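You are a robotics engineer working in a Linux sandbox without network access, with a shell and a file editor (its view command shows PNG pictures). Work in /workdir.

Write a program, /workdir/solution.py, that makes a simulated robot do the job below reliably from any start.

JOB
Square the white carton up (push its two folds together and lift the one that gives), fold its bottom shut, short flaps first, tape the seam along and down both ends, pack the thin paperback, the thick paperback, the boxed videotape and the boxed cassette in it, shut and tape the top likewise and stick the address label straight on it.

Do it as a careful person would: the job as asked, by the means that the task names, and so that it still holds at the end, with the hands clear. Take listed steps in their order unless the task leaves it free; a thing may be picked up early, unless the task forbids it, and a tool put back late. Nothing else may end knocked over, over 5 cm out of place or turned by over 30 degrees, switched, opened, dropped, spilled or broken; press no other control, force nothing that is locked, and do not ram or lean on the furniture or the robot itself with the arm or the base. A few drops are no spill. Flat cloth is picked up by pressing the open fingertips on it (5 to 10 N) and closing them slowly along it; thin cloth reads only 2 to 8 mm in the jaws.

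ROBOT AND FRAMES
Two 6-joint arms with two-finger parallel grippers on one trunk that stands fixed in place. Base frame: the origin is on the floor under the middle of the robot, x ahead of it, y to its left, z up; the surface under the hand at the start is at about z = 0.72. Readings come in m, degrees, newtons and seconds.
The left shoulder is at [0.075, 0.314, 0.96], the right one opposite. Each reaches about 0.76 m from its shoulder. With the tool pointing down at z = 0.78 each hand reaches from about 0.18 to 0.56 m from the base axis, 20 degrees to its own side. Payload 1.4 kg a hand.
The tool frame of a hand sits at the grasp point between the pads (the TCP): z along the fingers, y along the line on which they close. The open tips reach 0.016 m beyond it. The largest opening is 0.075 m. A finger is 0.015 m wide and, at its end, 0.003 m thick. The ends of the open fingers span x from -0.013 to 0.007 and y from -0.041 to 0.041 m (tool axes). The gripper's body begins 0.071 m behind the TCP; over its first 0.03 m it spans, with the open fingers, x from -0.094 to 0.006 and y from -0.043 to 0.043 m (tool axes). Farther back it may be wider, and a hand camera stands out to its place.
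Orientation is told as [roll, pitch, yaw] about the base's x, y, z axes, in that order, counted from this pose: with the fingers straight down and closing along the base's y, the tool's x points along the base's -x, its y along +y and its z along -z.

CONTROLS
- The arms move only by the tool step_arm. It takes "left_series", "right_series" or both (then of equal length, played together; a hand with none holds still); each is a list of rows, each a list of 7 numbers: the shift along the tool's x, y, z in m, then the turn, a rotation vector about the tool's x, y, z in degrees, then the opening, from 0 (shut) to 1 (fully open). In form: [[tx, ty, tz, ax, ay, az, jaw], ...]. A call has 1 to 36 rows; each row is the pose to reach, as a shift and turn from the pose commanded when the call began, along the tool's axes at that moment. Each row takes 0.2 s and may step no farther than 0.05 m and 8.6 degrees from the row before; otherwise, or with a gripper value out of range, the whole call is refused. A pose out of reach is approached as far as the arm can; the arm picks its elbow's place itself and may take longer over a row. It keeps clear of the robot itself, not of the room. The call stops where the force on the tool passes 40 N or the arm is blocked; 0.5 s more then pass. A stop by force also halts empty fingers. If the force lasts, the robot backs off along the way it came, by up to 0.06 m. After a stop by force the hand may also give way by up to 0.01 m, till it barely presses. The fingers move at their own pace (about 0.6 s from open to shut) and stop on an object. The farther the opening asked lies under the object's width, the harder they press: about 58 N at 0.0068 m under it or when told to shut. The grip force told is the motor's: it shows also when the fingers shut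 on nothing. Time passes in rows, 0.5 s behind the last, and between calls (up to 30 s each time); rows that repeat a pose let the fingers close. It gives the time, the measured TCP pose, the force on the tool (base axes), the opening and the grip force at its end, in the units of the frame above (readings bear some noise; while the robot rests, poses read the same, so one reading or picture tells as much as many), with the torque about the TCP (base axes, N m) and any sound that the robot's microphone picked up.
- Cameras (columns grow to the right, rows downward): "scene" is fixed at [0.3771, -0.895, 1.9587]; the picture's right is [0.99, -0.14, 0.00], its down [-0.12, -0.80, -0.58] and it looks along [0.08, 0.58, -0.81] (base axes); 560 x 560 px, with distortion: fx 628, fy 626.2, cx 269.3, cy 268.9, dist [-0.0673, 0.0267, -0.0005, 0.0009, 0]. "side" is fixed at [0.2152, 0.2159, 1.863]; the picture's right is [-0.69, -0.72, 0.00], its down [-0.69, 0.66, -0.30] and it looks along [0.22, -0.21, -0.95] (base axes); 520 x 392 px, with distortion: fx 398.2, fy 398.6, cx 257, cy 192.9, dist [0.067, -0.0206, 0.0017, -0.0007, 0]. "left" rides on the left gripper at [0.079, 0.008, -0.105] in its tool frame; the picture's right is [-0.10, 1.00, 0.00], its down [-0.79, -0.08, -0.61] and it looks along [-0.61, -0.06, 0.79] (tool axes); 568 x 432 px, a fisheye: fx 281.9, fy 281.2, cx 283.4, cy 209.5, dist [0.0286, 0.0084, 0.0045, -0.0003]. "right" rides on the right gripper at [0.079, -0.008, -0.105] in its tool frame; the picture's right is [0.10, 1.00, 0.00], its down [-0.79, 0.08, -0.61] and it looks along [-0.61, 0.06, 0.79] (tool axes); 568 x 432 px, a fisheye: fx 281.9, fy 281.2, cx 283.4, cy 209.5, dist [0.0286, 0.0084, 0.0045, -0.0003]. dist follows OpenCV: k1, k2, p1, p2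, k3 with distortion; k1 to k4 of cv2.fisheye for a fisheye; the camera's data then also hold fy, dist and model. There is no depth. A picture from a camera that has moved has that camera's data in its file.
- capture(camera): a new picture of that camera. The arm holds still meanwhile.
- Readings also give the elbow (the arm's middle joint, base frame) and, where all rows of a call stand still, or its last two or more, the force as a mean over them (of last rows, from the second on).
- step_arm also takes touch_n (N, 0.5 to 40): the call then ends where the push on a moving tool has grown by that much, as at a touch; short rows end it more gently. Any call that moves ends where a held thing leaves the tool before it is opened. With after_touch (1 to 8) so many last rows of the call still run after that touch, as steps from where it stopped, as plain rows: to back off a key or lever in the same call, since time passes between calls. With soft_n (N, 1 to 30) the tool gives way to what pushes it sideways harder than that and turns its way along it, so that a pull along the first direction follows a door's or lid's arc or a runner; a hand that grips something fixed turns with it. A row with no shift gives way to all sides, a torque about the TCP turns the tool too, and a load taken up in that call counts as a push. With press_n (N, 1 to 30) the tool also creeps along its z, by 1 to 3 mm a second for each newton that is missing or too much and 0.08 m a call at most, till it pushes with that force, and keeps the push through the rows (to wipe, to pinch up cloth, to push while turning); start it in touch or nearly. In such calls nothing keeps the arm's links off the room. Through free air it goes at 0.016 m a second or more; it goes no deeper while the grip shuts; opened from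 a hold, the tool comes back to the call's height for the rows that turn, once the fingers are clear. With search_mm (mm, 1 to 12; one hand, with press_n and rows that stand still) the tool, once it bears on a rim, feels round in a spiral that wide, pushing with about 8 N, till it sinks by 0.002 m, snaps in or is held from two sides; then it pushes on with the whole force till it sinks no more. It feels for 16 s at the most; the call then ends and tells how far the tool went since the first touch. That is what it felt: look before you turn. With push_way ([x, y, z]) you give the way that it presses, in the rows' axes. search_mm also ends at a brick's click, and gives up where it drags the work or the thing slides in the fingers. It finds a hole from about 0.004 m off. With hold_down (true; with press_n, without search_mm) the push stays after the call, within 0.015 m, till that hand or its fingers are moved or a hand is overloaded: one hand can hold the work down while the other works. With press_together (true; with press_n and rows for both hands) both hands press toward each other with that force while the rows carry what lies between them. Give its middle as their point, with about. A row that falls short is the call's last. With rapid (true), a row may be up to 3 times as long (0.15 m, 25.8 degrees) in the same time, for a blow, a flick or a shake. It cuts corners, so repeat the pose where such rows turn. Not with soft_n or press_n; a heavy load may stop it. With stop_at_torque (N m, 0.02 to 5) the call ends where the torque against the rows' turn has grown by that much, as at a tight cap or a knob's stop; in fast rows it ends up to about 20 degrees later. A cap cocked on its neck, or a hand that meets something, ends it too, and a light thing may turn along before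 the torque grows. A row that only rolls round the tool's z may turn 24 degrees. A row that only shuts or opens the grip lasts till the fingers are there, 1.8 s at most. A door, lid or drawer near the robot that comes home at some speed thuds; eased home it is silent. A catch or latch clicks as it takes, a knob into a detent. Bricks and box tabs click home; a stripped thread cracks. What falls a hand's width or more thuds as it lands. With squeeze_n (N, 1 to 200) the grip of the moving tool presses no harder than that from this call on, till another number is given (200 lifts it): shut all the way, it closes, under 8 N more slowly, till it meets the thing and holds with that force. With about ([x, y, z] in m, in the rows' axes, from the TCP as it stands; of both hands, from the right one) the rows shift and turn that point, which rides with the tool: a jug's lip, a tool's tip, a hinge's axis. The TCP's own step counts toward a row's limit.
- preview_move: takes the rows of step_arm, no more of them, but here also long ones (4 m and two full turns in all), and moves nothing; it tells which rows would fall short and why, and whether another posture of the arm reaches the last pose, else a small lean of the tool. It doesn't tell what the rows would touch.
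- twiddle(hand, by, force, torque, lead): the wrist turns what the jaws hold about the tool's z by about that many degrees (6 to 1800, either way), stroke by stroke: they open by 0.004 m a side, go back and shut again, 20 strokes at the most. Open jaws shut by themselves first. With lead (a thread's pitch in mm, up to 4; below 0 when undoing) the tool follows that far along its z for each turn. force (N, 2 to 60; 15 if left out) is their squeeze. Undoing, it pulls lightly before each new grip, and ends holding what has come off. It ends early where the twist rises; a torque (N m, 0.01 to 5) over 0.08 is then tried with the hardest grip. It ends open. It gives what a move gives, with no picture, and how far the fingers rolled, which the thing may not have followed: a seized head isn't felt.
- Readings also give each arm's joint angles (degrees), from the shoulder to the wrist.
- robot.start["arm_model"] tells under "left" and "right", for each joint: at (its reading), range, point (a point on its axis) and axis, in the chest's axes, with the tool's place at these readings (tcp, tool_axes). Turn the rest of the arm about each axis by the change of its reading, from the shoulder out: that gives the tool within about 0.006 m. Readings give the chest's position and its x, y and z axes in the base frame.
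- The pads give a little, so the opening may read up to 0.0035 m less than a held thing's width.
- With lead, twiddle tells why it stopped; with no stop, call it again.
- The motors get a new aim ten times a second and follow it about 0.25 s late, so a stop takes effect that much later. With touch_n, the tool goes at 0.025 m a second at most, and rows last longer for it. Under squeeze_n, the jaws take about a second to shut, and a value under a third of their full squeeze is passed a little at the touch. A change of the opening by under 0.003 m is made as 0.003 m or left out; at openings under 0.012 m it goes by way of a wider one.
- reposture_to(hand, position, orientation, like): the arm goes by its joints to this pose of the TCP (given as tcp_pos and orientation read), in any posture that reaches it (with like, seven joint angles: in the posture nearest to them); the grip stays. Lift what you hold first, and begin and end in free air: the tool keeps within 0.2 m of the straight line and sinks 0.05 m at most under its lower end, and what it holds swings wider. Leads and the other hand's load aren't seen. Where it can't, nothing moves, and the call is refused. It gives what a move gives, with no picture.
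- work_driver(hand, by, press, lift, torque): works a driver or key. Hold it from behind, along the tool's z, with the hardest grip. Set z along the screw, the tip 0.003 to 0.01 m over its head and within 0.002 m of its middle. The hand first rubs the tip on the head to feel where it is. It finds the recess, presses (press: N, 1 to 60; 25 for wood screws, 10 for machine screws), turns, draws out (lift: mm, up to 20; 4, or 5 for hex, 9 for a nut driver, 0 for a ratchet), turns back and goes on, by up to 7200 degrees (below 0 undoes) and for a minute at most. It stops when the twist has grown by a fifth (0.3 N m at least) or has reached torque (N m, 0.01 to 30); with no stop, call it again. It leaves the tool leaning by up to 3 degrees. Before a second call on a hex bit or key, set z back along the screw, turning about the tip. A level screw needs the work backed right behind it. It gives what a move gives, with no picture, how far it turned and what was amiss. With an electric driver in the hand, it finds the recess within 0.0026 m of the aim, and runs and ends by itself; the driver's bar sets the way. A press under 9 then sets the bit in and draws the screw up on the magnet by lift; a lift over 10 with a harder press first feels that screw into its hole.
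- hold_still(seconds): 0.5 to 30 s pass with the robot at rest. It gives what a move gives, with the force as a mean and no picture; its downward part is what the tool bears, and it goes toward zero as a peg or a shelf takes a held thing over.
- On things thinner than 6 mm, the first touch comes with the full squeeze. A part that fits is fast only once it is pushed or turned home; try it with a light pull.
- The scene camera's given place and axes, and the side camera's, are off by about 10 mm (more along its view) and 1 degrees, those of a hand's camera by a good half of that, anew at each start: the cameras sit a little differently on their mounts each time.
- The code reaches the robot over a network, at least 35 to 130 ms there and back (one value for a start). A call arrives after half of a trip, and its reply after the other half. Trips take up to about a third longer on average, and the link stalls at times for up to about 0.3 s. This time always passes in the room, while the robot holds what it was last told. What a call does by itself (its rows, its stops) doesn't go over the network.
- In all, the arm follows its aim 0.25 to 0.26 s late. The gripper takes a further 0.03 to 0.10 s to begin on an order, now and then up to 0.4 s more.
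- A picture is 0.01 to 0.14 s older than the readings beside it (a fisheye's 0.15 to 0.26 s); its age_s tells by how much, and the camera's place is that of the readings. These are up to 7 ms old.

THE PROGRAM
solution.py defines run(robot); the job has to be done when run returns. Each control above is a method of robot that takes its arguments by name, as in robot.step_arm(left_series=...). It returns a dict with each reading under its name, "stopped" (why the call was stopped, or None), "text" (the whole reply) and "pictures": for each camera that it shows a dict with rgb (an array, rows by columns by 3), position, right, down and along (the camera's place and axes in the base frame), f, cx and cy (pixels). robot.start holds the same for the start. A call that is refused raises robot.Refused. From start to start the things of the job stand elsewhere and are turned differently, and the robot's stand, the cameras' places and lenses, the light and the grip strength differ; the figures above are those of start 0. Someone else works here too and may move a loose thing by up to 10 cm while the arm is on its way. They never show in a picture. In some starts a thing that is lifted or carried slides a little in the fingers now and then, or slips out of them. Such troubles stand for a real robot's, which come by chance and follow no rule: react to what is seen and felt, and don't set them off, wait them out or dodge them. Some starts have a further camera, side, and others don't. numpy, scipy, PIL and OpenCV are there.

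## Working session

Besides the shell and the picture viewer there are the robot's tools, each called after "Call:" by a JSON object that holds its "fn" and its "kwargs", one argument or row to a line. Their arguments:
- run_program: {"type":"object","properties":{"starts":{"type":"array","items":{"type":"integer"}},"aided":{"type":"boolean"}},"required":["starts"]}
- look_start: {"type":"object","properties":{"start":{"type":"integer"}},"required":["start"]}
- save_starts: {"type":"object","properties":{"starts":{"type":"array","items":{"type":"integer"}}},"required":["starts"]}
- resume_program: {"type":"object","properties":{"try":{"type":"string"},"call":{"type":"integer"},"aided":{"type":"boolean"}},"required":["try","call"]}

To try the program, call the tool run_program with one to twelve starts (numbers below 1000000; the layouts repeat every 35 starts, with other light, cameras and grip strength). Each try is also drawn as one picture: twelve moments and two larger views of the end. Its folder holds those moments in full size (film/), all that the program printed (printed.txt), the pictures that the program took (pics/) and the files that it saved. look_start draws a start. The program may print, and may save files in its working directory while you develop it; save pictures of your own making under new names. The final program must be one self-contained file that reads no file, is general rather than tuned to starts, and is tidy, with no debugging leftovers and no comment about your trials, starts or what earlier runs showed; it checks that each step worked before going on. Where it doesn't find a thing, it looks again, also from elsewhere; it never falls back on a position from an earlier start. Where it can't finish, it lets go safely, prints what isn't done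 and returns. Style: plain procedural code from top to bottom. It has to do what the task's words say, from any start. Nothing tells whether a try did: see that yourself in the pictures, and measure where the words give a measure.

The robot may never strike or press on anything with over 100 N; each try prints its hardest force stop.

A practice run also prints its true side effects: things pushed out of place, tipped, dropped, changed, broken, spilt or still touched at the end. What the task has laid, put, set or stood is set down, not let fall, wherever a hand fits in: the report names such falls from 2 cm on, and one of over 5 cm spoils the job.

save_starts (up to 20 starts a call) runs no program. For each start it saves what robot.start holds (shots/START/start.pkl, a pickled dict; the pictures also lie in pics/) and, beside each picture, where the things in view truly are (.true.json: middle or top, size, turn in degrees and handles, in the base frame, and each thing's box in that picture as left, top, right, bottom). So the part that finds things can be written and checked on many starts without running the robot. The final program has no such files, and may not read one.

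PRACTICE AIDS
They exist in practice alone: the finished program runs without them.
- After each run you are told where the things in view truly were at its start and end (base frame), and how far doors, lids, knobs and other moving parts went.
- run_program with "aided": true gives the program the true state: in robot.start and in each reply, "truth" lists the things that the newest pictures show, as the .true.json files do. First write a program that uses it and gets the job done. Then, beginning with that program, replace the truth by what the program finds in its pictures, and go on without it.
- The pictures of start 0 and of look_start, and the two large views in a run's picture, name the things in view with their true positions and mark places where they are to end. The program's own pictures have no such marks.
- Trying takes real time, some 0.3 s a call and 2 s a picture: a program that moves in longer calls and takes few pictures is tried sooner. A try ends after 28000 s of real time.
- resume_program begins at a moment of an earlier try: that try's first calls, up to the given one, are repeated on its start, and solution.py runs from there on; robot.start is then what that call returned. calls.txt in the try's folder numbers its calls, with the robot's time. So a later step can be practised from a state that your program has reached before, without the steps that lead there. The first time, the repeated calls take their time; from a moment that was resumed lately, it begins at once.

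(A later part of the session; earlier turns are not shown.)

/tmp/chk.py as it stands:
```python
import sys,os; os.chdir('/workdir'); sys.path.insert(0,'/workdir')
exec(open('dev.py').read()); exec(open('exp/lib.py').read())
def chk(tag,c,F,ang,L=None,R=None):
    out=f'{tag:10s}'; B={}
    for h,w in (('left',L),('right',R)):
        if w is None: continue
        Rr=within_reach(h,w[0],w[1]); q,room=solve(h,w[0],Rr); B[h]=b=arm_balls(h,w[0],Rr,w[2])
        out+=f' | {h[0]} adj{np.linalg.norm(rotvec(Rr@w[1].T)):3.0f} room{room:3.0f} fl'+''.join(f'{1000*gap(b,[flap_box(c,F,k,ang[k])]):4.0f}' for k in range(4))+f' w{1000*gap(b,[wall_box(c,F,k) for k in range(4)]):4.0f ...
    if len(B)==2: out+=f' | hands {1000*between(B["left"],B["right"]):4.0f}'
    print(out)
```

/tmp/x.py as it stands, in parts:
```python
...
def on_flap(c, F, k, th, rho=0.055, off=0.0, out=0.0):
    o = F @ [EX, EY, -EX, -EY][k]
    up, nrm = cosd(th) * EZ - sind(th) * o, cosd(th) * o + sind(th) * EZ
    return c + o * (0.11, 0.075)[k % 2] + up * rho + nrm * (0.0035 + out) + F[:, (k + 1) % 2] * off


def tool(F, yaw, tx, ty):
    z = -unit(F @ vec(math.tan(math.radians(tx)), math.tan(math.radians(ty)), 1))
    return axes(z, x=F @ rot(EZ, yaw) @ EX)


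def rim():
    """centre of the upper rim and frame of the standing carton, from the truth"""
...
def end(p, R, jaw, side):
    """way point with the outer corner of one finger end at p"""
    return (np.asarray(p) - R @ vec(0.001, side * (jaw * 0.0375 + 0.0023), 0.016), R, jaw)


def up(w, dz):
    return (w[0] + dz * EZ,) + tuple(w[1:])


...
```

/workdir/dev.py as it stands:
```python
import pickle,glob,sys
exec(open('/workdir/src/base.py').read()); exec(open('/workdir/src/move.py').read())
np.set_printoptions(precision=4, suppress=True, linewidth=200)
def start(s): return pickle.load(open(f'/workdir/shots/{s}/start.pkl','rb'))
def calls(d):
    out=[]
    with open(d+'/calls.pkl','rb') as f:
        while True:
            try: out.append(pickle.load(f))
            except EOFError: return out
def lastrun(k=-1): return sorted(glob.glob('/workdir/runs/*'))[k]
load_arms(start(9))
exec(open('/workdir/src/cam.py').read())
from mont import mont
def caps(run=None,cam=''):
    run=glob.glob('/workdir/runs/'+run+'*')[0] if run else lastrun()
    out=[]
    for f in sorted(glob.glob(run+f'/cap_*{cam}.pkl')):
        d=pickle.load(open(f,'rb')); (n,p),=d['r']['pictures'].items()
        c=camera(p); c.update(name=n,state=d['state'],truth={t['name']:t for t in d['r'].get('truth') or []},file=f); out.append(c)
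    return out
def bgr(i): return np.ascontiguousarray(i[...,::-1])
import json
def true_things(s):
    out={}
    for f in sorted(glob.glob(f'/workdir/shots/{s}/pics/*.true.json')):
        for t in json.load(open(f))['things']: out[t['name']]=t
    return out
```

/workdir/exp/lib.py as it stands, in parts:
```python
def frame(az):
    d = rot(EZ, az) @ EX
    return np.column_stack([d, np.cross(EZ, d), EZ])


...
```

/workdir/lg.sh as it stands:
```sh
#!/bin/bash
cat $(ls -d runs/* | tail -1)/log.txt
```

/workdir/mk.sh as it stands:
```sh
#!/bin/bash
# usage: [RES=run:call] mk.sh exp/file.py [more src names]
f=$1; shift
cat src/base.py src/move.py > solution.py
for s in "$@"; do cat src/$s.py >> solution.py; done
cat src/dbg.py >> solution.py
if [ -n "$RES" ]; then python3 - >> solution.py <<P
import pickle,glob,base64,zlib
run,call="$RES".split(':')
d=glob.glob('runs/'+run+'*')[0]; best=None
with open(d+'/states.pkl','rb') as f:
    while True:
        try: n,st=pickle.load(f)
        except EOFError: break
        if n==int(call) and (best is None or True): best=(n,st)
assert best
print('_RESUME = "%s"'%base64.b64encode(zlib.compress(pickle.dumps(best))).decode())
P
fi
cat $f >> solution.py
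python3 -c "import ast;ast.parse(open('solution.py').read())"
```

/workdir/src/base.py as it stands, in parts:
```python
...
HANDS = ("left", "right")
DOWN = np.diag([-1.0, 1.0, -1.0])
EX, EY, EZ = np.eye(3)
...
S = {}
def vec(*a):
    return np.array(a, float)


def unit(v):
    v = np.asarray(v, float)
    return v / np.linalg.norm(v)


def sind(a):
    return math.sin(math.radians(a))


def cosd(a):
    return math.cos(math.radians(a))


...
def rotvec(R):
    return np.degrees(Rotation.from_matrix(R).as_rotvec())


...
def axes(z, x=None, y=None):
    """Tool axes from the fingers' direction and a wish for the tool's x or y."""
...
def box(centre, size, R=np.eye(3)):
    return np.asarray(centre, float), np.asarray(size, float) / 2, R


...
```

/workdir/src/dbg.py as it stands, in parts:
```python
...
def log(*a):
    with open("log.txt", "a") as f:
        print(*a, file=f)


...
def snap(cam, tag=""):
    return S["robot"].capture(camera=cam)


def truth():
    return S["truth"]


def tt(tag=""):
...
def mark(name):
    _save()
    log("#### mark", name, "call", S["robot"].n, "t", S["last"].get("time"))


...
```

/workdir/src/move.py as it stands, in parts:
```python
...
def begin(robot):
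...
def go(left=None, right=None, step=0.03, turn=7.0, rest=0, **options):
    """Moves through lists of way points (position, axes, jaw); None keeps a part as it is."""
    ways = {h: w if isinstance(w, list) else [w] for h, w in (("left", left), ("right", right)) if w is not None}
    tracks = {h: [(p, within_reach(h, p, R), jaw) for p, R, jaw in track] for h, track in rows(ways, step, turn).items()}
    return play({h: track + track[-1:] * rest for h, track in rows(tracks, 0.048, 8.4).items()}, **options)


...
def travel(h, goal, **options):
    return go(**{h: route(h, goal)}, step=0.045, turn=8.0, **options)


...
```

View /workdir/v/a.png

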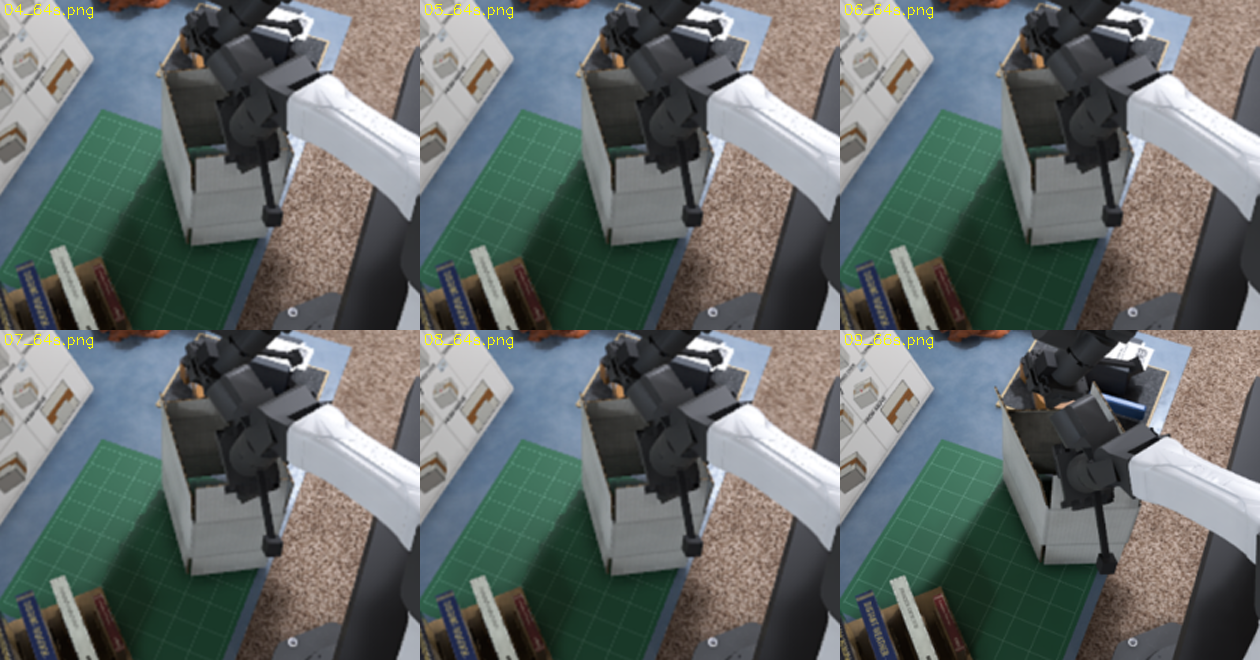

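```bash
cd /workdir && for r in 031 032 033 035 036; do echo == $r; cut -c1-135 runs/${r}_*/log.txt | head -14; done
```

```text
== 031
[ 0.4481 -0.0039  0.922 ] [-0.5878  0.809   0.    ]
[ready] t=61.6 
   l p=[0.3456 0.0955 1.0396] err=[ 9.  4. 47.] rerr=[-0. -4. -7.] F=[-4.6  2.4 -3.6] w=0.0 q=[28.  6. 86. 69. 87. 58.]
   r p=[ 0.4832 -0.1479  1.0347] err=[-23. -15.  44.] rerr=[-1.  2. -6.] F=[-0.6 -1.3  0.5] w=0.0 q=[ 20.  42.  33.  88.  86. -10.]
   T ready t=61.6: C[0.386, -0.049, 0.859] yaw -54.0 tilt 90; bb=-3.6 bf=0.2 bl=-0 br=0 tl=0 tr=0 wb=93.4 wl=86.6 wr=86.6
[90] t=64.0 
   l p=[0.3837 0.0265 0.9923] err=[-2.  3. 52.] rerr=[ 0. -2. -6.] F=[-0.4  0.5  2.2] w=0.0 q=[35. 22. 77. 64. 90. 65.]
   r p=[ 0.4311 -0.0779  0.9784] err=[-26. -13.  39.] rerr=[-2.  4. -5.] F=[7.7 2.9 2. ] w=0.0 q=[30. 32. 63. 70. 89. -0.]
   T 90 t=64.0: C[0.386, -0.049, 0.859] yaw -54.0 tilt 90; bb=-3.6 bf=0.2 bl=-0 br=0 tf=2 tl=0 wb=93.4 wl=86.6 wr=86.6
   T free t=66.4: C[0.386, -0.049, 0.859] yaw -54.0 tilt 90; bb=-3.6 bf=0.2 bl=-0 br=0 tl=0 tr=0 wb=93.4 wl=86.6 wr=86.6
   T +10 t=77.1: C[0.386, -0.049, 0.859] yaw -54.0 tilt 90; bb=-3.6 bf=0.2 bl=-0 br=0 tl=0 tr=0 wb=93.4 wl=86.6 wr=86.6
[10] t=90.0 
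   l p=[0.3856 0.0285 0.991 ] err=[-0.  5. 50.] rerr=[ 1. -2. -6.] F=[ 0.  -0.1  0.1] w=0.0 q=[34. 22. 78. 64. 89. 64.]
   r p=[ 0.433  -0.0779  0.9772] err=[-25. -13.  38.] rerr=[-1.  4. -5.] F=[4.6 1.8 0.9] w=0.0 q=[30. 32. 63. 69. 88. -1.]
== 032
[ 0.4481 -0.0039  0.922 ] [-0.5878  0.809   0.    ]
[ready] t=62.2 
   l p=[0.3296 0.094  0.9905] err=[-7.  3. -2.] rerr=[ 0.  2. -1.] F=[ 3.6 -1.9  0.9] w=0.0 q=[29.  5. 98. 63. 87. 66.]
   r p=[ 0.5049 -0.1341  0.9891] err=[-2. -2. -2.] rerr=[-1.  1. -1.] F=[ 0.1 -0.8  1.1] w=0.0 q=[ 20.  43.  42.  76.  85. -14.]
   T ready t=62.2: C[0.386, -0.049, 0.859] yaw -54.0 tilt 90; bb=-3.6 bf=0.2 bl=-0 br=0 tl=0 tr=0 wb=93.4 wl=86.6 wr=86.6
[90] t=64.5 
   l p=[0.3733 0.0321 0.9431] err=[-12.   8.   2.] rerr=[ 1.  3. -1.] F=[-1.4  3.6  8.6] w=0.0 q=[34. 22. 87. 58. 89. 70.]
   r p=[ 0.4618 -0.0707  0.9372] err=[ 4. -6. -2.] rerr=[-2. -0. -0.] F=[ 6.1 -0.9  4.2] w=0.0 q=[30. 35. 68. 58. 90. -6.]
   T 90 t=64.5: C[0.382, -0.044, 0.859] yaw -54.0 tilt 90; bb=-5.4 bf=-1.5 bl=82.5 br=85.6 tf=1.4 tl=0 tr=0 wb=92.7 wl=87.3 wr=87.3
   T free t=66.9: C[0.386, -0.045, 0.859] yaw -53.0 tilt 90; bb=-5.4 bf=-1.5 bl=41.1 br=42.4 tf=0.5 tl=-0 tr=0 wb=92.5 wl=87.5 wr=87.5
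   T +10 t=77.6: C[0.386, -0.045, 0.859] yaw -53.0 tilt 90; bb=-5.4 bf=-1.5 bl=41.1 br=42.4 tf=0.5 tl=-0 tr=0 wb=92.5 wl=87.5 wr=87.5
[10] t=90.5 
   l p=[0.3827 0.0274 0.9422] err=[-3.  4.  2.] rerr=[ 0.  1. -0.] F=[-1.8  2.3  2.6] w=0.0 q=[34. 23. 87. 55. 89. 70.]
   r p=[ 0.4579 -0.0691  0.9347] err=[ 0. -4. -5.] rerr=[-1.  1. -0.] F=[ 2.8 -0.9  3. ] w=0.0 q=[30. 36. 68. 58. 89. -6.]
== 033
[ready] t=62.2 
   l p=[0.3602 0.1119 0.9852] err=[-6.  2. -1.] rerr=[ 0.  2. -0.] F=[ 3.1 -0.7  0.9] w=0.0 q=[ 19.   5. 103.  53.  76.  58.]
   r p=[ 0.4784 -0.1045  0.9959] err=[-1. -1. -2.] rerr=[-0.  1. -1.] F=[ 0.3 -1.   1.2] w=0.0746 q=[25. 44. 40. 81. 87. -9.]
   T ready t=62.2: C[0.386, -0.049, 0.859] yaw -54.0 tilt 90; bb=-3.6 bf=0.2 bl=-0 br=0 tl=0 tr=0 wb=93.4 wl=86.6 wr=86.6
[short] t=65.2 
   l p=[0.4042 0.0599 0.9445] err=[ 4. -3. 15.] rerr=[-2. -2. -0.] F=[-8.7  6.7 24.1] w=0.0 q=[ 24.  16. 101.  39.  77.  63.]
   r p=[ 0.4409 -0.0349  0.9445] err=[13. -3. -2.] rerr=[-2. -2.  1.] F=[8.5 1.6 3.7] w=0.0746 q=[36. 40. 58. 66. 92. -2.]
   T short t=65.2: C[0.39, -0.045, 0.859] yaw -54.0 tilt 90; bb=-4.9 bf=-1.5 bl=67.5 br=79.6 tf=-1.3 tl=0 tr=0 wb=93.1 wl=86.9 wr=86.9
[plug] t=66.7 
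   l p=[0.4154 0.0639 0.9421] err=[15.  1. 13.] rerr=[-0. -4.  1.] F=[-6.8  7.5 21. ] w=0.0 q=[ 24.  16. 101.  37.  80.  63.]
   r p=[ 0.4352 -0.0306  0.9212] err=[16. -5.  8.] rerr=[-2. -3.  0.] F=[ 3.8 -3.8 15.9] w=0.0726 q=[37. 38. 67. 58. 94. -0.]
   T plug t=66.7: C[0.395, -0.043, 0.859] yaw -54.0 tilt 90; bb=-7.5 bf=-1.5 bl=75.8 br=97.9 tf=-3.7 tl=0 tr=0 wb=92.6 wl=87.4 wr=87.4
[around] t=69.7 
   l p=[0.4887 0.1136 0.9869] err=[-5.  2. -5.] rerr=[1. 2. 1.] F=[ 8.1 -1.7  1.4] w=0.0 q=[14. 34. 63. 65. 75. 53.]
== 035
[ready] t=61.2 
   l p=[0.3283 0.0959 0.9768] err=[-5.  2. -5.] rerr=[ 1.  2. -1.] F=[-0.4  0.9  1.7] w=0.0 q=[ 28. -21. 138.  10.  68. -15.]
   r p=[ 0.4783 -0.1051  0.9892] err=[-1. -2. -8.] rerr=[-1.  2. -1.] F=[8.5 2.4 2.1] w=0.0746 q=[24. 34. 58. 67. 86. -9.]
   T ready t=61.2: C[0.386, -0.049, 0.859] yaw -54.0 tilt 90; bb=-3.6 bf=0.2 bl=-0 br=0 tl=0 tr=0 wb=93.4 wl=86.6 wr=86.6
[short] t=64.0 
   l p=[0.3737 0.0342 0.9491] err=[  6. -13.  22.] rerr=[-5. -2. -1.] F=[-4.8  3.1 14.2] w=0.0 q=[ 33.  -3. 137. -15.  70.  -9.]
   r p=[ 0.4402 -0.0422  0.9497] err=[ 12. -10.  -1.] rerr=[-3. -2. -1.] F=[ 6.8 -1.9  4.6] w=0.0749 q=[35. 30. 75. 52. 93. -1.]
   T short t=64.0: C[0.333, -0.042, 0.859] yaw -17.0 tilt 90; bb=-12.1 bf=-1.4 bl=2.3 br=14.2 tb=-3.6 tl=-0 wb=149.4 wl=30.6 wr=30.6
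[plug] t=65.6 
   l p=[0.3752 0.0359 0.948 ] err=[  7. -11.  21.] rerr=[-5. -3. -1.] F=[-4.5  4.5 11.3] w=0.0 q=[ 33.  -3. 137. -15.  71. -10.]
   r p=[ 0.4341 -0.0259  0.9285] err=[13. -2. 16.] rerr=[-0. -3. -1.] F=[-2.  -4.9 31.2] w=0.0742 q=[37. 29. 82. 44. 93.  1.]
   T plug t=65.6: C[0.338, -0.025, 0.858] yaw -12.0 tilt 89; bb=-12.7 bf=-2.2 bl=3.7 br=7.7 tb=2.2 tl=-0 wb=155.7 wl=24.3 wr=24.3
[around] t=68.7 
   l p=[0.4535 0.1156 0.9825] err=[-27. -13.   1.] rerr=[-5.  6. -4.] F=[-14.1   5.1   8. ] w=0.0 q=[ 12.   8. 111.  15.  48. -24.]
== 036
[ready] t=61.2 
   l p=[0.3283 0.0959 0.9768] err=[-5.  2. -5.] rerr=[ 1.  2. -1.] F=[-0.4  0.9  1.7] w=0.0 q=[ 28. -21. 138.  10.  68. -15.]
   r p=[ 0.4783 -0.1051  0.9892] err=[-1. -2. -8.] rerr=[-1.  2. -1.] F=[8.5 2.4 2.1] w=0.0746 q=[24. 34. 58. 67. 86. -9.]
   T ready t=61.2: C[0.386, -0.049, 0.859] yaw -54.0 tilt 90; bb=-3.6 bf=0.2 bl=-0 br=0 tl=0 tr=0 wb=93.4 wl=86.6 wr=86.6
   T 0 t=62.0: C[0.381, -0.043, 0.859] yaw -54.0 tilt 90; bb=-3.6 bf=0.2 bl=1.5 br=2.8 tl=0 tr=0 wb=94.5 wl=85.5 wr=85.5
     [array([118.,  38.,  44.]), array([-74.,  28.,  53.])]
   T 5 t=62.9: C[0.381, -0.046, 0.859] yaw -53.0 tilt 90; bb=-3.6 bf=0.2 bl=3.2 br=4 tl=0 tr=0 wb=94.5 wl=85.5 wr=85.5
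     [array([114.,  37.,  45.]), array([-73.,  27.,  53.])]
   T 10 t=64.0: C[0.382, -0.049, 0.859] yaw -52.0 tilt 90; bb=-3.6 bf=0.2 bl=4.6 br=6 tl=0 tr=0 wb=94.5 wl=85.5 wr=85.5
     [array([111.,  36.,  43.]), array([-72.,  26.,  54.])]
   T 15 t=65.0: C[0.382, -0.051, 0.86] yaw -52.0 tilt 90; bb=-3.6 bf=0.2 bl=6.8 br=8.2 tl=0 tr=0 wb=94.5 wl=85.5 wr=85.5
     [array([108.,  37.,  41.]), array([-70.,  26.,  54.])]
   T 22 t=65.9: C[0.383, -0.053, 0.86] yaw -51.0 tilt 90; bb=-3.6 bf=0.2 bl=9.4 br=11.4 tl=0 tr=0 wb=95.5 wl=84.5 wr=84.5
     [array([104.,  38.,  38.]), array([-68.,  25.,  53.])]
```

```bash
cd /workdir && cat >> exp/lib.py <<'E'


def pinch(c, F, k, th, lam, off, rho, jaw, xw):
    """way point: fingers straddle flap k, in its plane, leaning by lam toward +off; xw: wish for tool x"""
    o, e = F @ [EX, EY, -EX, -EY][k], F[:, (k + 1) % 2]
    along, nrm = cosd(th) * EZ - sind(th) * o, cosd(th) * o + sind(th) * EZ
    z = -(cosd(lam) * along + sind(lam) * e)
    R = axes(z, y=nrm)
    if R[:, 0] @ (cosd(lam) * e - sind(lam) * along) * xw < 0:
        R = axes(z, y=-nrm)
    return (c + o * (0.1118, 0.0768)[k % 2] - (0.0035, 0)[k % 2] * EZ + along * rho + e * off, R, jaw)
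E
cat > /tmp/g2.py <<'E'
exec(open('/tmp/chk.py').read())
c=vec(0.44,-0.004,0.922); F=frame(126); d,m=F[:,0],F[:,1]
for k in (2,0):
  for lam,off in ((15,0.0),(24,-0.01),(24,0.0),(35,-0.02),(35,-0.04),(45,-0.05)):
    for th in (0,50):
        a=[0,0,0,0]; a[k]=th
        chk(f'{k} {lam} {off} {th}'.ljust(16),c,F,a,None,pinch(c,F,k,th,lam,off,0.064,0.05,1))
E
python3 /tmp/g2.py
```

```text
2 15 0.0 0       | r adj  5 room  4 fl 186  57   2  49 w  43
2 15 0.0 50      | r adj  0 room 17 fl  47  19   2  -5 w  43
2 24 -0.01 0     | r adj  0 room 11 fl 187  48   2  42 w  43
2 24 -0.01 50    | r adj  0 room 36 fl  54  16   2   4 w  43
2 24 0.0 0       | r adj  0 room 17 fl 187  54   2  52 w  43
2 24 0.0 50      | r adj  0 room 38 fl  54  19   2  13 w  43
2 35 -0.02 0     | r adj  0 room 33 fl 185  29   2  38 w  43
2 35 -0.02 50    | r adj  0 room 42 fl  51   6   2  16 w  43
2 35 -0.04 0     | r adj  0 room 24 fl 185  16   2  18 w  43
2 35 -0.04 50    | r adj  0 room 43 fl  51  -2   2   1 w  34
2 45 -0.05 0     | r adj  0 room 41 fl 183  -4   2  10 w  44
2 45 -0.05 50    | r adj  0 room 48 fl  50  -8   2   9 w  29
0 15 0.0 0       | r adj  7 room  6 fl   1  56 184  50 w  43
0 15 0.0 50      | r adj  0 room 24 fl   2  19  52  -5 w  43
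0 24 -0.01 0     | r adj  0 room  4 fl   2  48 187  42 w  43
0 24 -0.01 50    | r adj  0 room 40 fl   2  16  54   4 w  43
0 24 0.0 0       | r adj  0 room 12 fl   2  54 187  52 w  43
0 24 0.0 50      | r adj  0 room 40 fl   2  19  54  13 w  43
0 35 -0.02 0     | r adj  0 room 30 fl   2  29 185  38 w  43
0 35 -0.02 50    | r adj  0 room 45 fl   2   6  51  16 w  43
0 35 -0.04 0     | r adj  0 room 20 fl   2  16 185  18 w  43
0 35 -0.04 50    | r adj  0 room 45 fl   2  -2  51   1 w  34
0 45 -0.05 0     | r adj  0 room 38 fl   2  -4 183  10 w  44
0 45 -0.05 50    | r adj  0 room 51 fl   2  -8  50   9 w  29
```

```bash
cd /workdir && cat > exp/e11.py <<'E'


def rep(tag, c, F, hands=HANDS):
    tt(tag)
    for h in hands:
        t = S[h]
        log("     ", h[0], "tip", np.round(1000 * F.T @ (t["p"] + 0.016 * t["R"][:, 2] - c)), "err", np.round(1000 * F.T @ (t["p"] - t["aim"][0])),
            "rerr", np.round(F.T @ rotvec(t["R"] @ t["aim"][1].T)), "F", np.round(F.T @ t["force"], 1), "w", t["width"])


def run(robot):
    robot = begin(robot)
    snap("side")
    travel("left", (vec(0.28, 0.3, 1.0), DOWN, 0))
    for k in (2, 0):
        snap("side")
        c, F = rim(); d, m = F[:, 0], F[:, 1]
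        c = c + 0.003 * EZ
        o = F[:, 0] * (1 - k)
        S["room"]["carton"] = [box(c - 0.063 * EZ, (0.227, 0.157, 0.276), F)]
        P = lambda th, rho=0.066, jaw=0: pinch(c, F, k, th, 27, -0.002, rho, jaw, 1)
        def T(th, lean, rho=0.053, jaw=0.6, out=0.0023):
            R = P(lean)[1]
            return end(on_flap(c - 0.0035 * EZ, F, k, th, rho, -0.008, out), R, jaw, 1 if R[:, 1] @ (o + EZ) > 0 else -1)
        if k == 2:
            travel("right", P(0, 0.12, 0.6))
            go(right=P(0, jaw=0.6)); go(right=P(0), rest=3, squeeze_n=30); rep("pinch", c, F, ["right"])
            for ths in ((10, 20), (30, 45)):
                go(right=[P(th) for th in ths], turn=5); rep(f"turn{ths[-1]}", c, F, ["right"])
            go(right=[T(47, 45, jaw=j) for j in (0.2, 0.4, 0.6)]); rep("open", c, F, ["right"])
        else:
            def roof(th, depth):
                R = P(42)[1]; s = 1 if R[:, 1] @ (o + EZ) > 0 else -1
                return end(on_flap(c - 0.0035 * EZ, F, k, th, 0.075, -0.008) + unit(R[:, 2] - m * (R[:, 2] @ m)) * depth + 0.0023 * s * R[:, 1], R, 0.6, s)
            travel("right", up(roof(0, 0.018), 0.035))
            go(right=up(roof(0, 0.018), -0.006), step=0.01); rep("roof0", c, F, ["right"])
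            for ths in ((10, 20), (30, 45)):
                go(right=[up(roof(th, 0.018), -0.006) for th in ths], step=0.008); rep(f"roof{ths[-1]}", c, F, ["right"])
        go(right=[T(th, lean) for th, lean in ((55, 42), (65, 35), (75, 26), (85, 15))], step=0.012, turn=5); rep("85", c, F, ["right"])
        go(right=[T(th, lean, 0.05) for th, lean in ((100, 8), (115, 5), (125, 5))], step=0.012, turn=5, rest=10); rep("125", c, F, ["right"])
        go(right=[T(th, 5, 0.05) for th in (100, 80, 60, 40)] + [up(T(40, 5), 0.06)]); rep("free", c, F, [])
    mark("creased")
E
cat exp/lib.py exp/e11.py > /tmp/x.py; RES=030:44 ./mk.sh /tmp/x.py
```

```text
(no output)
```

Call:
{"fn": "resume_program", "kwargs": {
  "try": "030_start9",
  "call": 44,
  "aided": true
}}

```text
start 9: the program ran to its end; ended at 96 s after 20 calls; force stops 0; side effects: none; picture: runs/042_start9/film.png
truly, at the start (base frame, m): white carton middle [0.495, 0.045, 0.722], turned -90.0 degrees; thin paperback middle [0.639, 0.417, 0.782], turned -132.0 degrees; white carton inside top [0.437, 0.045, 0.798], turned -90.0 degrees; thick paperback middle [0.601, 0.375, 0.783], turned -132.0 degrees; boxed videotape middle [0.561, 0.331, 0.78], turned -132.0 degrees; boxed cassette middle [0.525, 0.292, 0.763], turned -132.0 degrees; address label middle [0.445, -0.448, 0.803], turned -90.0 degrees; white carton back bottom flap middle [0.393, -0.105, 0.731], turned to 0.0 degrees (shut 90.0, open 0.0); white carton front bottom flap middle [0.393, 0.045, 0.722], turned to 0.0 degrees (shut 90.0, open 0.0); white carton left bottom flap middle [0.397, 0.08, 0.728], turned to 0.0 degrees (shut 90.0, open 0.0); white carton back wall middle [0.494, -0.105, 0.731],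 turned to 178.0 degrees (shut 90.0, open 0.0); white carton left wall middle [0.495, 0.08, 0.728], turned to 2.0 degrees (shut 90.0, open 0.0); white carton back top flap middle [0.596, -0.105, 0.731], turned to 0.0 degrees (shut 90.0, open 0.0); white carton front top flap middle [0.596, 0.045, 0.722], turned to 0.0 degrees (shut 90.0, open 0.0); white carton left top flap middle [0.592, 0.08, 0.728], turned to 0.0 degrees (shut 90.0, open 0.0); blue tape gun middle [0.508, -0.306, 0.757], turned 2.0 degrees
truly, at the end (base frame, m): white carton middle [0.382, -0.041, 0.859], turned -45.0 degrees; thin paperback middle [0.639, 0.417, 0.782], turned -132.0 degrees; white carton inside top [0.436, 0.013, 0.916], turned -45.0 degrees; thick paperback middle [0.601, 0.375, 0.783], turned -132.0 degrees; boxed videotape middle [0.561, 0.331, 0.78], turned -132.0 degrees; boxed cassette middle [0.525, 0.292, 0.763], turned -132.0 degrees; address label middle [0.445, -0.448, 0.803], turned -90.0 degrees; white carton left bottom flap middle [0.366, 0.083, 0.956], turned to 5.9 degrees (shut 90.0, open 0.0); white carton front bottom flap middle [0.382, -0.041, 0.96], turned to -0.2 degrees (shut 90.0, open 0.0); white carton back bottom flap middle [0.505, 0.055, 0.96], turned to -3.6 degrees (shut 90.0, open 0.0); white carton left wall middle [0.364, 0.086, 0.859], turned to 83.2 degrees (shut 90.0, open 0.0); white carton right bottom flap middle [0.514, -0.065, 0.955], turned to 16.3 degrees (shut 90.0, open 0.0); white carton back wall middle [0.503, 0.054, 0.859], turned to 96.8 degrees (shut 90.0, open 0.0); white carton left top flap middle [0.364, 0.086, 0.762], turned to 0.0 degrees (shut 90.0, open 0.0); white carton right wall middle [0.521, -0.073, 0.859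], turned to 83.2 degrees (shut 90.0, open 0.0); white carton back top flap middle [0.502, 0.053, 0.758], turned to 1.2 degrees (shut 90.0, open 0.0)
truly, parts that move: white carton back bottom flap turns from 90 (shut) to 0 (open) degrees: 0 at the start, -3.6 to 0 on the way, -3.6 at the end; white carton front bottom flap turns from 90 (shut) to 0 (open) degrees: 0 at the start, -0.2 to 0.2 on the way, -0.2 at the end; white carton left bottom flap turns from 90 (shut) to 0 (open) degrees: 0 at the start, 0 to 22.7 on the way, 5.9 at the end; white carton back wall turns from 90 (shut) to 0 (open) degrees: 178 at the start, 92.2 to 178 on the way, 96.8 at the end; white carton left wall turns from 90 (shut) to 0 (open) degrees: 2 at the start, 2 to 87.8 on the way, 83.2 at the end; white carton back top flap turns from 90 (shut) to 0 (open) degrees: 0 at the start, 0 to 4.2 on the way, 1.2 at the end; white carton front top flap turns from 90 (shut) to 0 (open) degrees: 0 at the start, -3.7 to 2 on the way, -1.1 at the end; white carton left top flap turns from 90 (shut) to 0 (open) degrees: 0 at the start, 0 to 0 on the way, 0 at the end
```

```bash
cd /workdir && ./lg.sh | cut -c1-150
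```

```text
   T pinch t=69.2: C[0.381, -0.05, 0.859] yaw -51.0 tilt 90; bb=-3.6 bf=0.2 bl=-0 br=-0.6 tb=0 tr=0 wb=92.2 wl=87.8 wr=87.8
      r tip [-111.   -8.   42.] err [ 1.  1. -6.] rerr [ 1. -0. -1.] F [-2.3 -7.8  4.7] w 0.003
   T turn20 t=70.6: C[0.379, -0.044, 0.859] yaw -50.0 tilt 90; bb=-3.6 bf=0.2 bl=-0 br=17.3 tb=0.6 tr=0 wb=92.9 wl=87.1 wr=87.1
      r tip [-92. -12.  40.] err [ 2. -2. -5.] rerr [ 1. -1. -1.] F [-0.9 -7.   6.3] w 0.003
   T turn45 t=72.2: C[0.378, -0.041, 0.859] yaw -50.0 tilt 90; bb=-3.6 bf=0.2 bl=-0 br=41 tb=0.7 tr=0 wb=93.3 wl=86.7 wr=86.7
      r tip [-73. -13.  32.] err [ 2. -4. -1.] rerr [ 0. -2. -0.] F [ 0.5 -0.4  4.8] w 0.003
   T open t=73.4: C[0.372, -0.035, 0.859] yaw -50.0 tilt 90; bb=-3.6 bf=0.2 bl=-0 br=30.4 tb=0.7 tr=0 wb=94 wl=86 wr=86
      r tip [-62. -12.  24.] err [-4. -3.  4.] rerr [ 0.  1. -0.] F [-1.6  0.   3.6] w 0.0455
   T 85 t=75.6: C[0.351, -0.007, 0.859] yaw -48.0 tilt 90; bb=-3.6 bf=0.2 bl=-0 br=18.2 tb=0.8 tr=0 wb=97.3 wl=82.7 wr=82.7
      r tip [-40. -13.  -1.] err [-5. -5. -2.] rerr [ 0.  2. -1.] F [ 0.1 -0.6 -0.1] w 0.0455
   T 125 t=79.0: C[0.367, -0.021, 0.874] yaw -48.0 tilt 89; bb=-3.6 bf=0.2 bl=-0 br=27.3 tb=4.2 tr=0 wb=96.8 wl=83.2 wr=83.2
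      r tip [-65. -19. -13.] err [-22. -10.  16.] rerr [-2.  7. -2.] F [-3.4  0.7 21.7] w 0.0459
   T free t=80.9: C[0.355, -0.014, 0.859] yaw -45.0 tilt 90; bb=-3.6 bf=0.2 bl=-0 br=16.3 tl=0 tr=0 wb=96.9 wl=83.1 wr=83.1
   T roof0 t=85.6: C[0.355, -0.014, 0.859] yaw -45.0 tilt 90; bb=-3.6 bf=0.2 bl=-0 br=16.3 tb=1 tf=-0.9 tl=0 wb=96.9 wl=83.1 wr=83.1
      r tip [106. -11.  32.] err [-3. -2. -6.] rerr [ 2.  0. -0.] F [-1.1 -4.7  2. ] w 0.0452
   T roof20 t=87.0: C[0.362, -0.021, 0.859] yaw -44.0 tilt 90; bb=-3.6 bf=0.2 bl=1.4 br=16.3 tb=1 tf=-0.8 tl=0 wb=96.9 wl=83.1 wr=83.1
      r tip [ 83. -14.  34.] err [ 0. -5. -1.] rerr [ 1. -1. -1.] F [ 3.   7.6 -1.2] w 0.0455
   T roof45 t=88.6: C[0.366, -0.024, 0.859] yaw -44.0 tilt 90; bb=-3.6 bf=0.2 bl=12.3 br=16.3 tb=1.1 tf=-0.8 tl=0 wb=96.9 wl=83.1 wr=83.1
      r tip [ 65. -14.  30.] err [10. -5. 12.] rerr [ 0. -4. -0.] F [3.3 2.3 4.8] w 0.0459
   T 85 t=90.8: C[0.388, -0.046, 0.859] yaw -42.0 tilt 90; bb=-3.6 bf=-0.2 bl=9 br=16.3 tb=1.1 tf=-0.8 tl=0 wb=96.8 wl=83.2 wr=83.2
      r tip [ 38. -14.  -1.] err [ 4. -5. -2.] rerr [ 0. -2. -1.] F [ 0.8 -6.5  0.4] w 0.0455
   T 125 t=94.2: C[0.381, -0.032, 0.87] yaw -42.0 tilt 91; bb=-3.6 bf=-0.2 bl=22.7 br=16.3 tb=4 tf=-3.7 tl=0 wb=96.8 wl=83.2 wr=83.2
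      r tip [ 51. -17. -20.] err [ 9. -8.  9.] rerr [-1. -3.  0.] F [ 0.6 -0.2 14.1] w 0.0455
   T free t=96.1: C[0.382, -0.041, 0.859] yaw -45.0 tilt 90; bb=-3.6 bf=-0.2 bl=5.9 br=16.3 tb=1.2 tf=-1.1 tl=0 wb=96.8 wl=83.2 wr=83.2
#### mark creased call 64 t 96.1
```

```bash
cd /workdir && cat > /tmp/g2.py <<'E'
exec(open('/tmp/chk.py').read())
for z in (0.922,0.853):
  c=vec(0.44,-0.004,z); F=frame(126); d,m=F[:,0],F[:,1]
  P=end(c+m*0.018-0.016*EZ,tool(F,90,0,22),1,0)
  for lam in (60,75):
    for th in (0,55,72):
        chk(f'far {lam} {th}'.ljust(12),c,F,[97,0,97,th],pinch(c,F,3,th,lam,0.092,0.052,0.05,1),P if th<60 else None)
    for th in (0,72):
        chk(f'near {lam} {th}'.ljust(12),c,F,[90,th,90,40],pinch(c,F,1,th,lam,0.092,0.052,0.05,1))
  if z>0.9:
    for th in (20,35):
      chk('both',c,F,[97,0,th,0],end(on_flap(c,F,0,97,0.046),tool(F,0,58,0),0,0),pinch(c,F,2,th,27,-0.002,0.066,0.05,1))
      chk('both',c,F,[50,0,th,0],end(on_flap(c,F,0,50,0.056),tool(F,0,45,0),0,0),pinch(c,F,2,th,27,-0.002,0.066,0.05,1))
E
python3 /tmp/g2.py
```

```text
far 60 0     | l adj  0 room 54 fl  43 117 127   2 w  38 | r adj  0 room 39 fl  -0  13  -0  40 w  41 | hands   46
far 60 55    | l adj  0 room 25 fl  22  -9 118   2 w  20 | r adj  0 room 39 fl  -0  13  -0   7 w  41 | hands   29
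far 60 72    | l adj  0 room 18 fl   6  -7 115   2 w   4
near 60 0    | l adj  0 room 38 fl  40   2 123  82 w  38
near 60 72   | l adj  0 room 21 fl   6   2 113   0 w   4
far 75 0     | l adj  0 room 39 fl  47 119 127   2 w  41 | r adj  0 room 39 fl  -0  13  -0  40 w  41 | hands   49
far 75 55    | l adj  0 room 18 fl  19  21 118   2 w  16 | r adj  0 room 39 fl  -0  13  -0   7 w  41 | hands   32
far 75 72    | l adj  0 room  5 fl   5  21 114   2 w   4
near 75 0    | l adj  0 room 23 fl  43   2 123  81 w  41
near 75 72   | l adj  0 room 16 fl   5   2 113   5 w   4
both       | l adj  0 room 42 fl   0  32 157  32 w  17 | r adj  0 room 33 fl 131  45   2  49 w  45 | hands   93
both       | l adj  0 room 63 fl   3  46 150  46 w  50 | r adj  0 room 33 fl 100  45   2  49 w  45 | hands   57
both       | l adj  0 room 42 fl   0  32 138  32 w  17 | r adj  0 room 40 fl  98  36   2  42 w  45 | hands   38
both       | l adj  0 room 63 fl   3  46 133  46 w  50 | r adj  0 room 40 fl  63  36   2  42 w  45 | hands   -1
far 60 0     | l adj  0 room 45 fl  43 117 127   2 w  38 | r adj  0 room 53 fl  -0  13  -0  40 w  41 | hands   46
far 60 55    | l adj  0 room 20 fl  22  -9 118   2 w  20 | r adj  0 room 53 fl  -0  13  -0   7 w  41 | hands   29
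far 60 72    | l adj  4 room  5 fl   8 -10 115   1 w   6
near 60 0    | l adj  0 room 28 fl  40   2 123  82 w  38
near 60 72   | l adj  0 room 21 fl   6   2 113   0 w   4
far 75 0     | l adj  0 room 33 fl  47 119 127   2 w  41 | r adj  0 room 53 fl  -0  13  -0  40 w  41 | hands   49
far 75 55    | l adj  2 room  5 fl  20  20 118   1 w  17 | r adj  0 room 53 fl  -0  13  -0   7 w  41 | hands   32
far 75 72    | l adj 10 room  6 fl   8  14 115  -1 w   6
near 75 0    | l adj  0 room 15 fl  43   2 123  81 w  41
near 75 72   | l adj  3 room  5 fl   6   1 113   3 w   4
```

```bash
cd /workdir && python3 - <<'E'
s=open('exp/e11.py').read()
open('exp/lib.py','a').write(s[:s.index('def run')].rstrip()+'\n')
E
cat > exp/e11.py <<'E'


def run(robot):
    robot = begin(robot)
    snap("side")
    c, F = rim(); d, m = F[:, 0], F[:, 1]
    c = c + 0.004 * EZ
    S["room"]["carton"] = [box(c - 0.063 * EZ, (0.227, 0.157, 0.276), F)]
    travel("left", (vec(0.3, 0.25, 1.0), DOWN, 0))
    P = lambda k, th, rho=0.068, jaw=0: pinch(c, F, k, th, 27, -0.002, rho, jaw, 1)
    for k in (0, 2):
        travel("right", P(k, 0, 0.12, 0.6))
        go(right=P(k, 0, jaw=0.6)); go(right=P(k, 0), rest=2, squeeze_n=40)
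        go(right=[P(k, th) for th in (10, 20, 30, 40, 50)], turn=5, rest=10); rep(f"turn{k}", c, F, ["right"])
        go(right=[P(k, th) for th in (40, 30, 24)])
        if k == 0:
            go(right=[P(k, 24, jaw=0.4)] * 2 + [P(k, 24, 0.115, 0.4)]); tt("left0")
    def L0(th, out=0.0):
        return end(on_flap(c - 0.0035 * EZ, F, 0, th, np.interp(th, [30, 60, 100], [0.06, 0.056, 0.046]), 0.0, out), tool(F, 0, np.interp(th, [30, 95], [42, 58]), 0), 0, 0)
    travel("left", L0(20, 0.025))
    go(left=[L0(th) for th in (25, 40, 55)], step=0.012); rep("L55", c, F)
    go(left=[L0(th) for th in (70, 85, 103)], step=0.012); rep("L103", c, F)
    if truth().get("white carton left bottom flap", {}).get("now", 90) < 80: return
    def T(th, lean, rho=0.056, jaw=0.6, off=0.0):
        R = P(2, lean)[1]
        return end(on_flap(c - 0.0035 * EZ, F, 2, th, rho, off, 0.0023), R, jaw, 1 if R[:, 1] @ (EZ - d) > 0 else -1)
    go(right=[T(26, 24, jaw=j) for j in (0.2, 0.4, 0.6)] + [T(th, lean) for th, lean in ((40, 24), (55, 20))], step=0.012); rep("R55", c, F, ["right"])
    go(right=[T(th, lean, off=off) for th, lean, off in ((70, 14, 0.005), (85, 7, 0.01), (98, 0, 0.015))], step=0.012); rep("R98", c, F)
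    RR = tool(F, 90, 0, 22)
    plug = lambda z, jaw=1, x=0.0: end(c + m * 0.018 + d * x + z * EZ, RR, jaw, 0)
    go(right=[plug(0.0, 0.6, -0.03), plug(0.0, 0.8, -0.018), plug(0.0, 1, -0.006), plug(0.0, 1, -0.004), plug(-0.02)], step=0.008)
    rep("plug", c, F); snap("side"); mark("plug")
    Q = lambda k, th, jaw=0, off=0.094: pinch(c, F, k, th, 72, off, 0.056, jaw, 1)
    go(left=[L0(80), end(c + d * 0.1 + 0.04 * EZ, L0(100)[1], 0, 0), end(c + d * 0.16 + 0.05 * EZ, L0(100)[1], 0, 0), Q(3, 0, 0.5, 0.16), Q(3, 0, 0.5)]); tt("Lout")
    go(left=Q(3, 0), rest=2, squeeze_n=200)
    go(left=[Q(3, th) for th in (10, 20, 30, 40, 52)]); rep("far52", c, F); snap("side")
    tipR = lambda k, th, out=0.0: end(on_flap(c, F, k, th, 0.052, -0.02, out), RR, 0, 0)
    go(right=[plug(0.0), (plug(0.03, 0.5)[0] + 0.006 * m, RR, 0.5), (plug(0.075, 0)[0] + 0.01 * m, RR, 0)]); tt("unplug")
    go(left=[Q(3, th) for th in (60, 68)]); rep("far68", c, F, ["left"])
    go(right=[tipR(3, 65, 0.03), tipR(3, 67)])
    go(left=[Q(3, 66, 0.15)] * 2 + [Q(3, 66, 0.15, 0.16)]); tt("handed")
    go(right=[tipR(3, 80), tipR(3, 95)], rest=5); rep("far95", c, F, ["right"]); snap("side")
    go(right=[tipR(3, 70), tipR(3, 45), up(tipR(3, 45), 0.06)], left=[Q(1, 0, 0.5, 0.17)]); tt("farfree")
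    go(left=Q(1, 0, 0.5)); go(left=Q(1, 0), rest=2)
    go(left=[Q(1, th) for th in (10, 20, 30, 40, 50, 60, 68)]); rep("near68", c, F, ["left"])
    go(right=[up(tipR(1, 67), 0.07), tipR(1, 67)])
    go(left=[Q(1, 66, 0.15)] * 2 + [Q(1, 66, 0.15, 0.16)]); tt("handed")
    go(right=[tipR(1, 80), tipR(1, 95)], rest=5); rep("near95", c, F, ["right"]); snap("side")
    go(right=[tipR(1, 70), tipR(1, 45), up(tipR(1, 45), 0.06)]); tt("free")
    travel("left", (vec(0.28, 0.3, 1.0), DOWN, 0)); travel("right", (vec(0.3, -0.28, 0.98), DOWN, 1))
    snap("side"); snap("scene"); tt("free"); mark("creased")
E
cat exp/lib.py exp/e11.py > /tmp/x.py; RES=030:44 ./mk.sh /tmp/x.py
```

```text
(no output)
```

Call:
{"fn": "resume_program", "kwargs": {
  "try": "030_start9",
  "call": 44,
  "aided": true
}}

```text
start 9: the program ran to its end; ended at 94 s after 16 calls; force stops 0; side effects: post carton left bottom is still touched; post carton right bottom is still touched; picture: runs/043_start9/film.png
truly, at the start (base frame, m): white carton middle [0.495, 0.045, 0.722], turned -90.0 degrees; thin paperback middle [0.639, 0.417, 0.782], turned -132.0 degrees; white carton inside top [0.437, 0.045, 0.798], turned -90.0 degrees; thick paperback middle [0.601, 0.375, 0.783], turned -132.0 degrees; boxed videotape middle [0.561, 0.331, 0.78], turned -132.0 degrees; boxed cassette middle [0.525, 0.292, 0.763], turned -132.0 degrees; address label middle [0.445, -0.448, 0.803], turned -90.0 degrees; white carton back bottom flap middle [0.393, -0.105, 0.731], turned to 0.0 degrees (shut 90.0, open 0.0); white carton front bottom flap middle [0.393, 0.045, 0.722], turned to 0.0 degrees (shut 90.0, open 0.0); white carton left bottom flap middle [0.397, 0.08,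 0.728], turned to 0.0 degrees (shut 90.0, open 0.0); white carton back wall middle [0.494, -0.105, 0.731], turned to 178.0 degrees (shut 90.0, open 0.0); white carton left wall middle [0.495, 0.08, 0.728], turned to 2.0 degrees (shut 90.0, open 0.0); white carton back top flap middle [0.596, -0.105, 0.731], turned to 0.0 degrees (shut 90.0, open 0.0); white carton front top flap middle [0.596, 0.045, 0.722], turned to 0.0 degrees (shut 90.0, open 0.0); white carton left top flap middle [0.592, 0.08, 0.728], turned to 0.0 degrees (shut 90.0, open 0.0); blue tape gun middle [0.508, -0.306, 0.757], turned 2.0 degrees
truly, at the end (base frame, m): white carton middle [0.41, -0.044, 0.859], turned -48.0 degrees; thin paperback middle [0.639, 0.417, 0.782], turned -132.0 degrees; white carton inside top [0.468, 0.007, 0.916], turned -48.0 degrees; thick paperback middle [0.601, 0.375, 0.783], turned -132.0 degrees; boxed videotape middle [0.561, 0.331, 0.78], turned -132.0 degrees; boxed cassette middle [0.525, 0.292, 0.763], turned -132.0 degrees; address label middle [0.445, -0.448, 0.803], turned -90.0 degrees; white carton left bottom flap middle [0.419, 0.059, 0.926], turned to 78.1 degrees (shut 90.0, open 0.0); white carton right bottom flap middle [0.534, -0.067, 0.953], turned to 25.5 degrees (shut 90.0, open 0.0); white carton left wall middle [0.396, 0.088, 0.859], turned to 86.9 degrees (shut 90.0, open 0.0); white carton front bottom flap middle [0.409, -0.045, 0.96], turned to -3.0 degrees (shut 90.0, open 0.0); white carton back bottom flap middle [0.532, 0.054, 0.96], turned to -4.0 degrees (shut 90.0, open 0.0); white carton right wall middle [0.544, -0.08, 0.859], turned to 86.9 degrees (shut 90.0, open 0.0); white carton back wall middle [0.53, 0.052,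 0.859], turned to 93.1 degrees (shut 90.0, open 0.0); white carton left top flap middle [0.396, 0.088, 0.761], turned to 0.0 degrees (shut 90.0, open 0.0); white carton front top flap middle [0.41, -0.044, 0.758], turned to 0.1 degrees (shut 90.0, open 0.0)
truly, parts that move: white carton back bottom flap turns from 90 (shut) to 0 (open) degrees: 0 at the start, -4 to 0 on the way, -4 at the end; white carton front bottom flap turns from 90 (shut) to 0 (open) degrees: 0 at the start, -3.2 to 0.2 on the way, -3 at the end; white carton left bottom flap turns from 90 (shut) to 0 (open) degrees: 0 at the start, 0 to 78.1 on the way, 78.1 at the end; white carton back wall turns from 90 (shut) to 0 (open) degrees: 178 at the start, 92.8 to 178 on the way, 93.1 at the end; white carton left wall turns from 90 (shut) to 0 (open) degrees: 2 at the start, 2 to 87.2 on the way, 86.9 at the end; white carton back top flap turns from 90 (shut) to 0 (open) degrees: 0 at the start, 0 to 0 on the way, 0 at the end; white carton front top flap turns from 90 (shut) to 0 (open) degrees: 0 at the start, 0 to 2 on the way, 0.1 at the end; white carton left top flap turns from 90 (shut) to 0 (open) degrees: 0 at the start, 0 to 0 on the way, 0 at the end
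```

```bash
cd /workdir && ./lg.sh | sed -E 's/ t[bflr]=[-0-9.]+//g; s/ w[br]=[-0-9.]+//g; s/ tilt 90//' | cut -c1-150
```

```text
   T turn0 t=72.9: C[0.388, -0.043, 0.859] yaw -48.0 tilt 89; bb=-3.6 bf=-1.5 bl=48.5 br=0 wl=86
      r tip [ 69. -11.  26.] err [-2. -2. -5.] rerr [ 2.  1. -1.] F [0.3 0.6 3.2] w 0.0026
   T left0 t=76.0: C[0.39, -0.028, 0.859] yaw -47.0; bb=-3.6 bf=-1.4 bl=24.1 br=0 wl=84.9
   T turn2 t=86.1: C[0.397, -0.032, 0.86] yaw -47.0; bb=-3.9 bf=-1.4 bl=24 br=47.7 wl=83.3
      r tip [-69. -12.  32.] err [ 1. -3.  1.] rerr [-0. -1. -1.] F [1.3 0.8 5.1] w 0.0026
   T L55 t=92.5: C[0.405, -0.038, 0.859] yaw -47.0; bb=-4 bf=-3.2 bl=45.7 br=24.3 wl=83.6
      l tip [70.  0. 32.] err [ 5. -0. -0.] rerr [ 0. -1. -0.] F [3.2 0.3 5.8] w 0.0
      r tip [-94. -14.  43.] err [-4. -4. -3.] rerr [ 0.  1. -1.] F [ 0.3 -7.3  2.3] w 0.0026
   T L103 t=94.3: C[0.41, -0.044, 0.859] yaw -48.0; bb=-4 bf=-3 bl=78.1 br=25.5 wl=86.9
      l tip [50. -6. 12.] err [-14.  -6.  21.] rerr [-2.  5. -1.] F [2.1 0.3 8.6] w 0.0
      r tip [-98. -11.  43.] err [-7. -2. -3.] rerr [1. 1. 0.] F [-2.2 -4.2  1.5] w 0.0026
```

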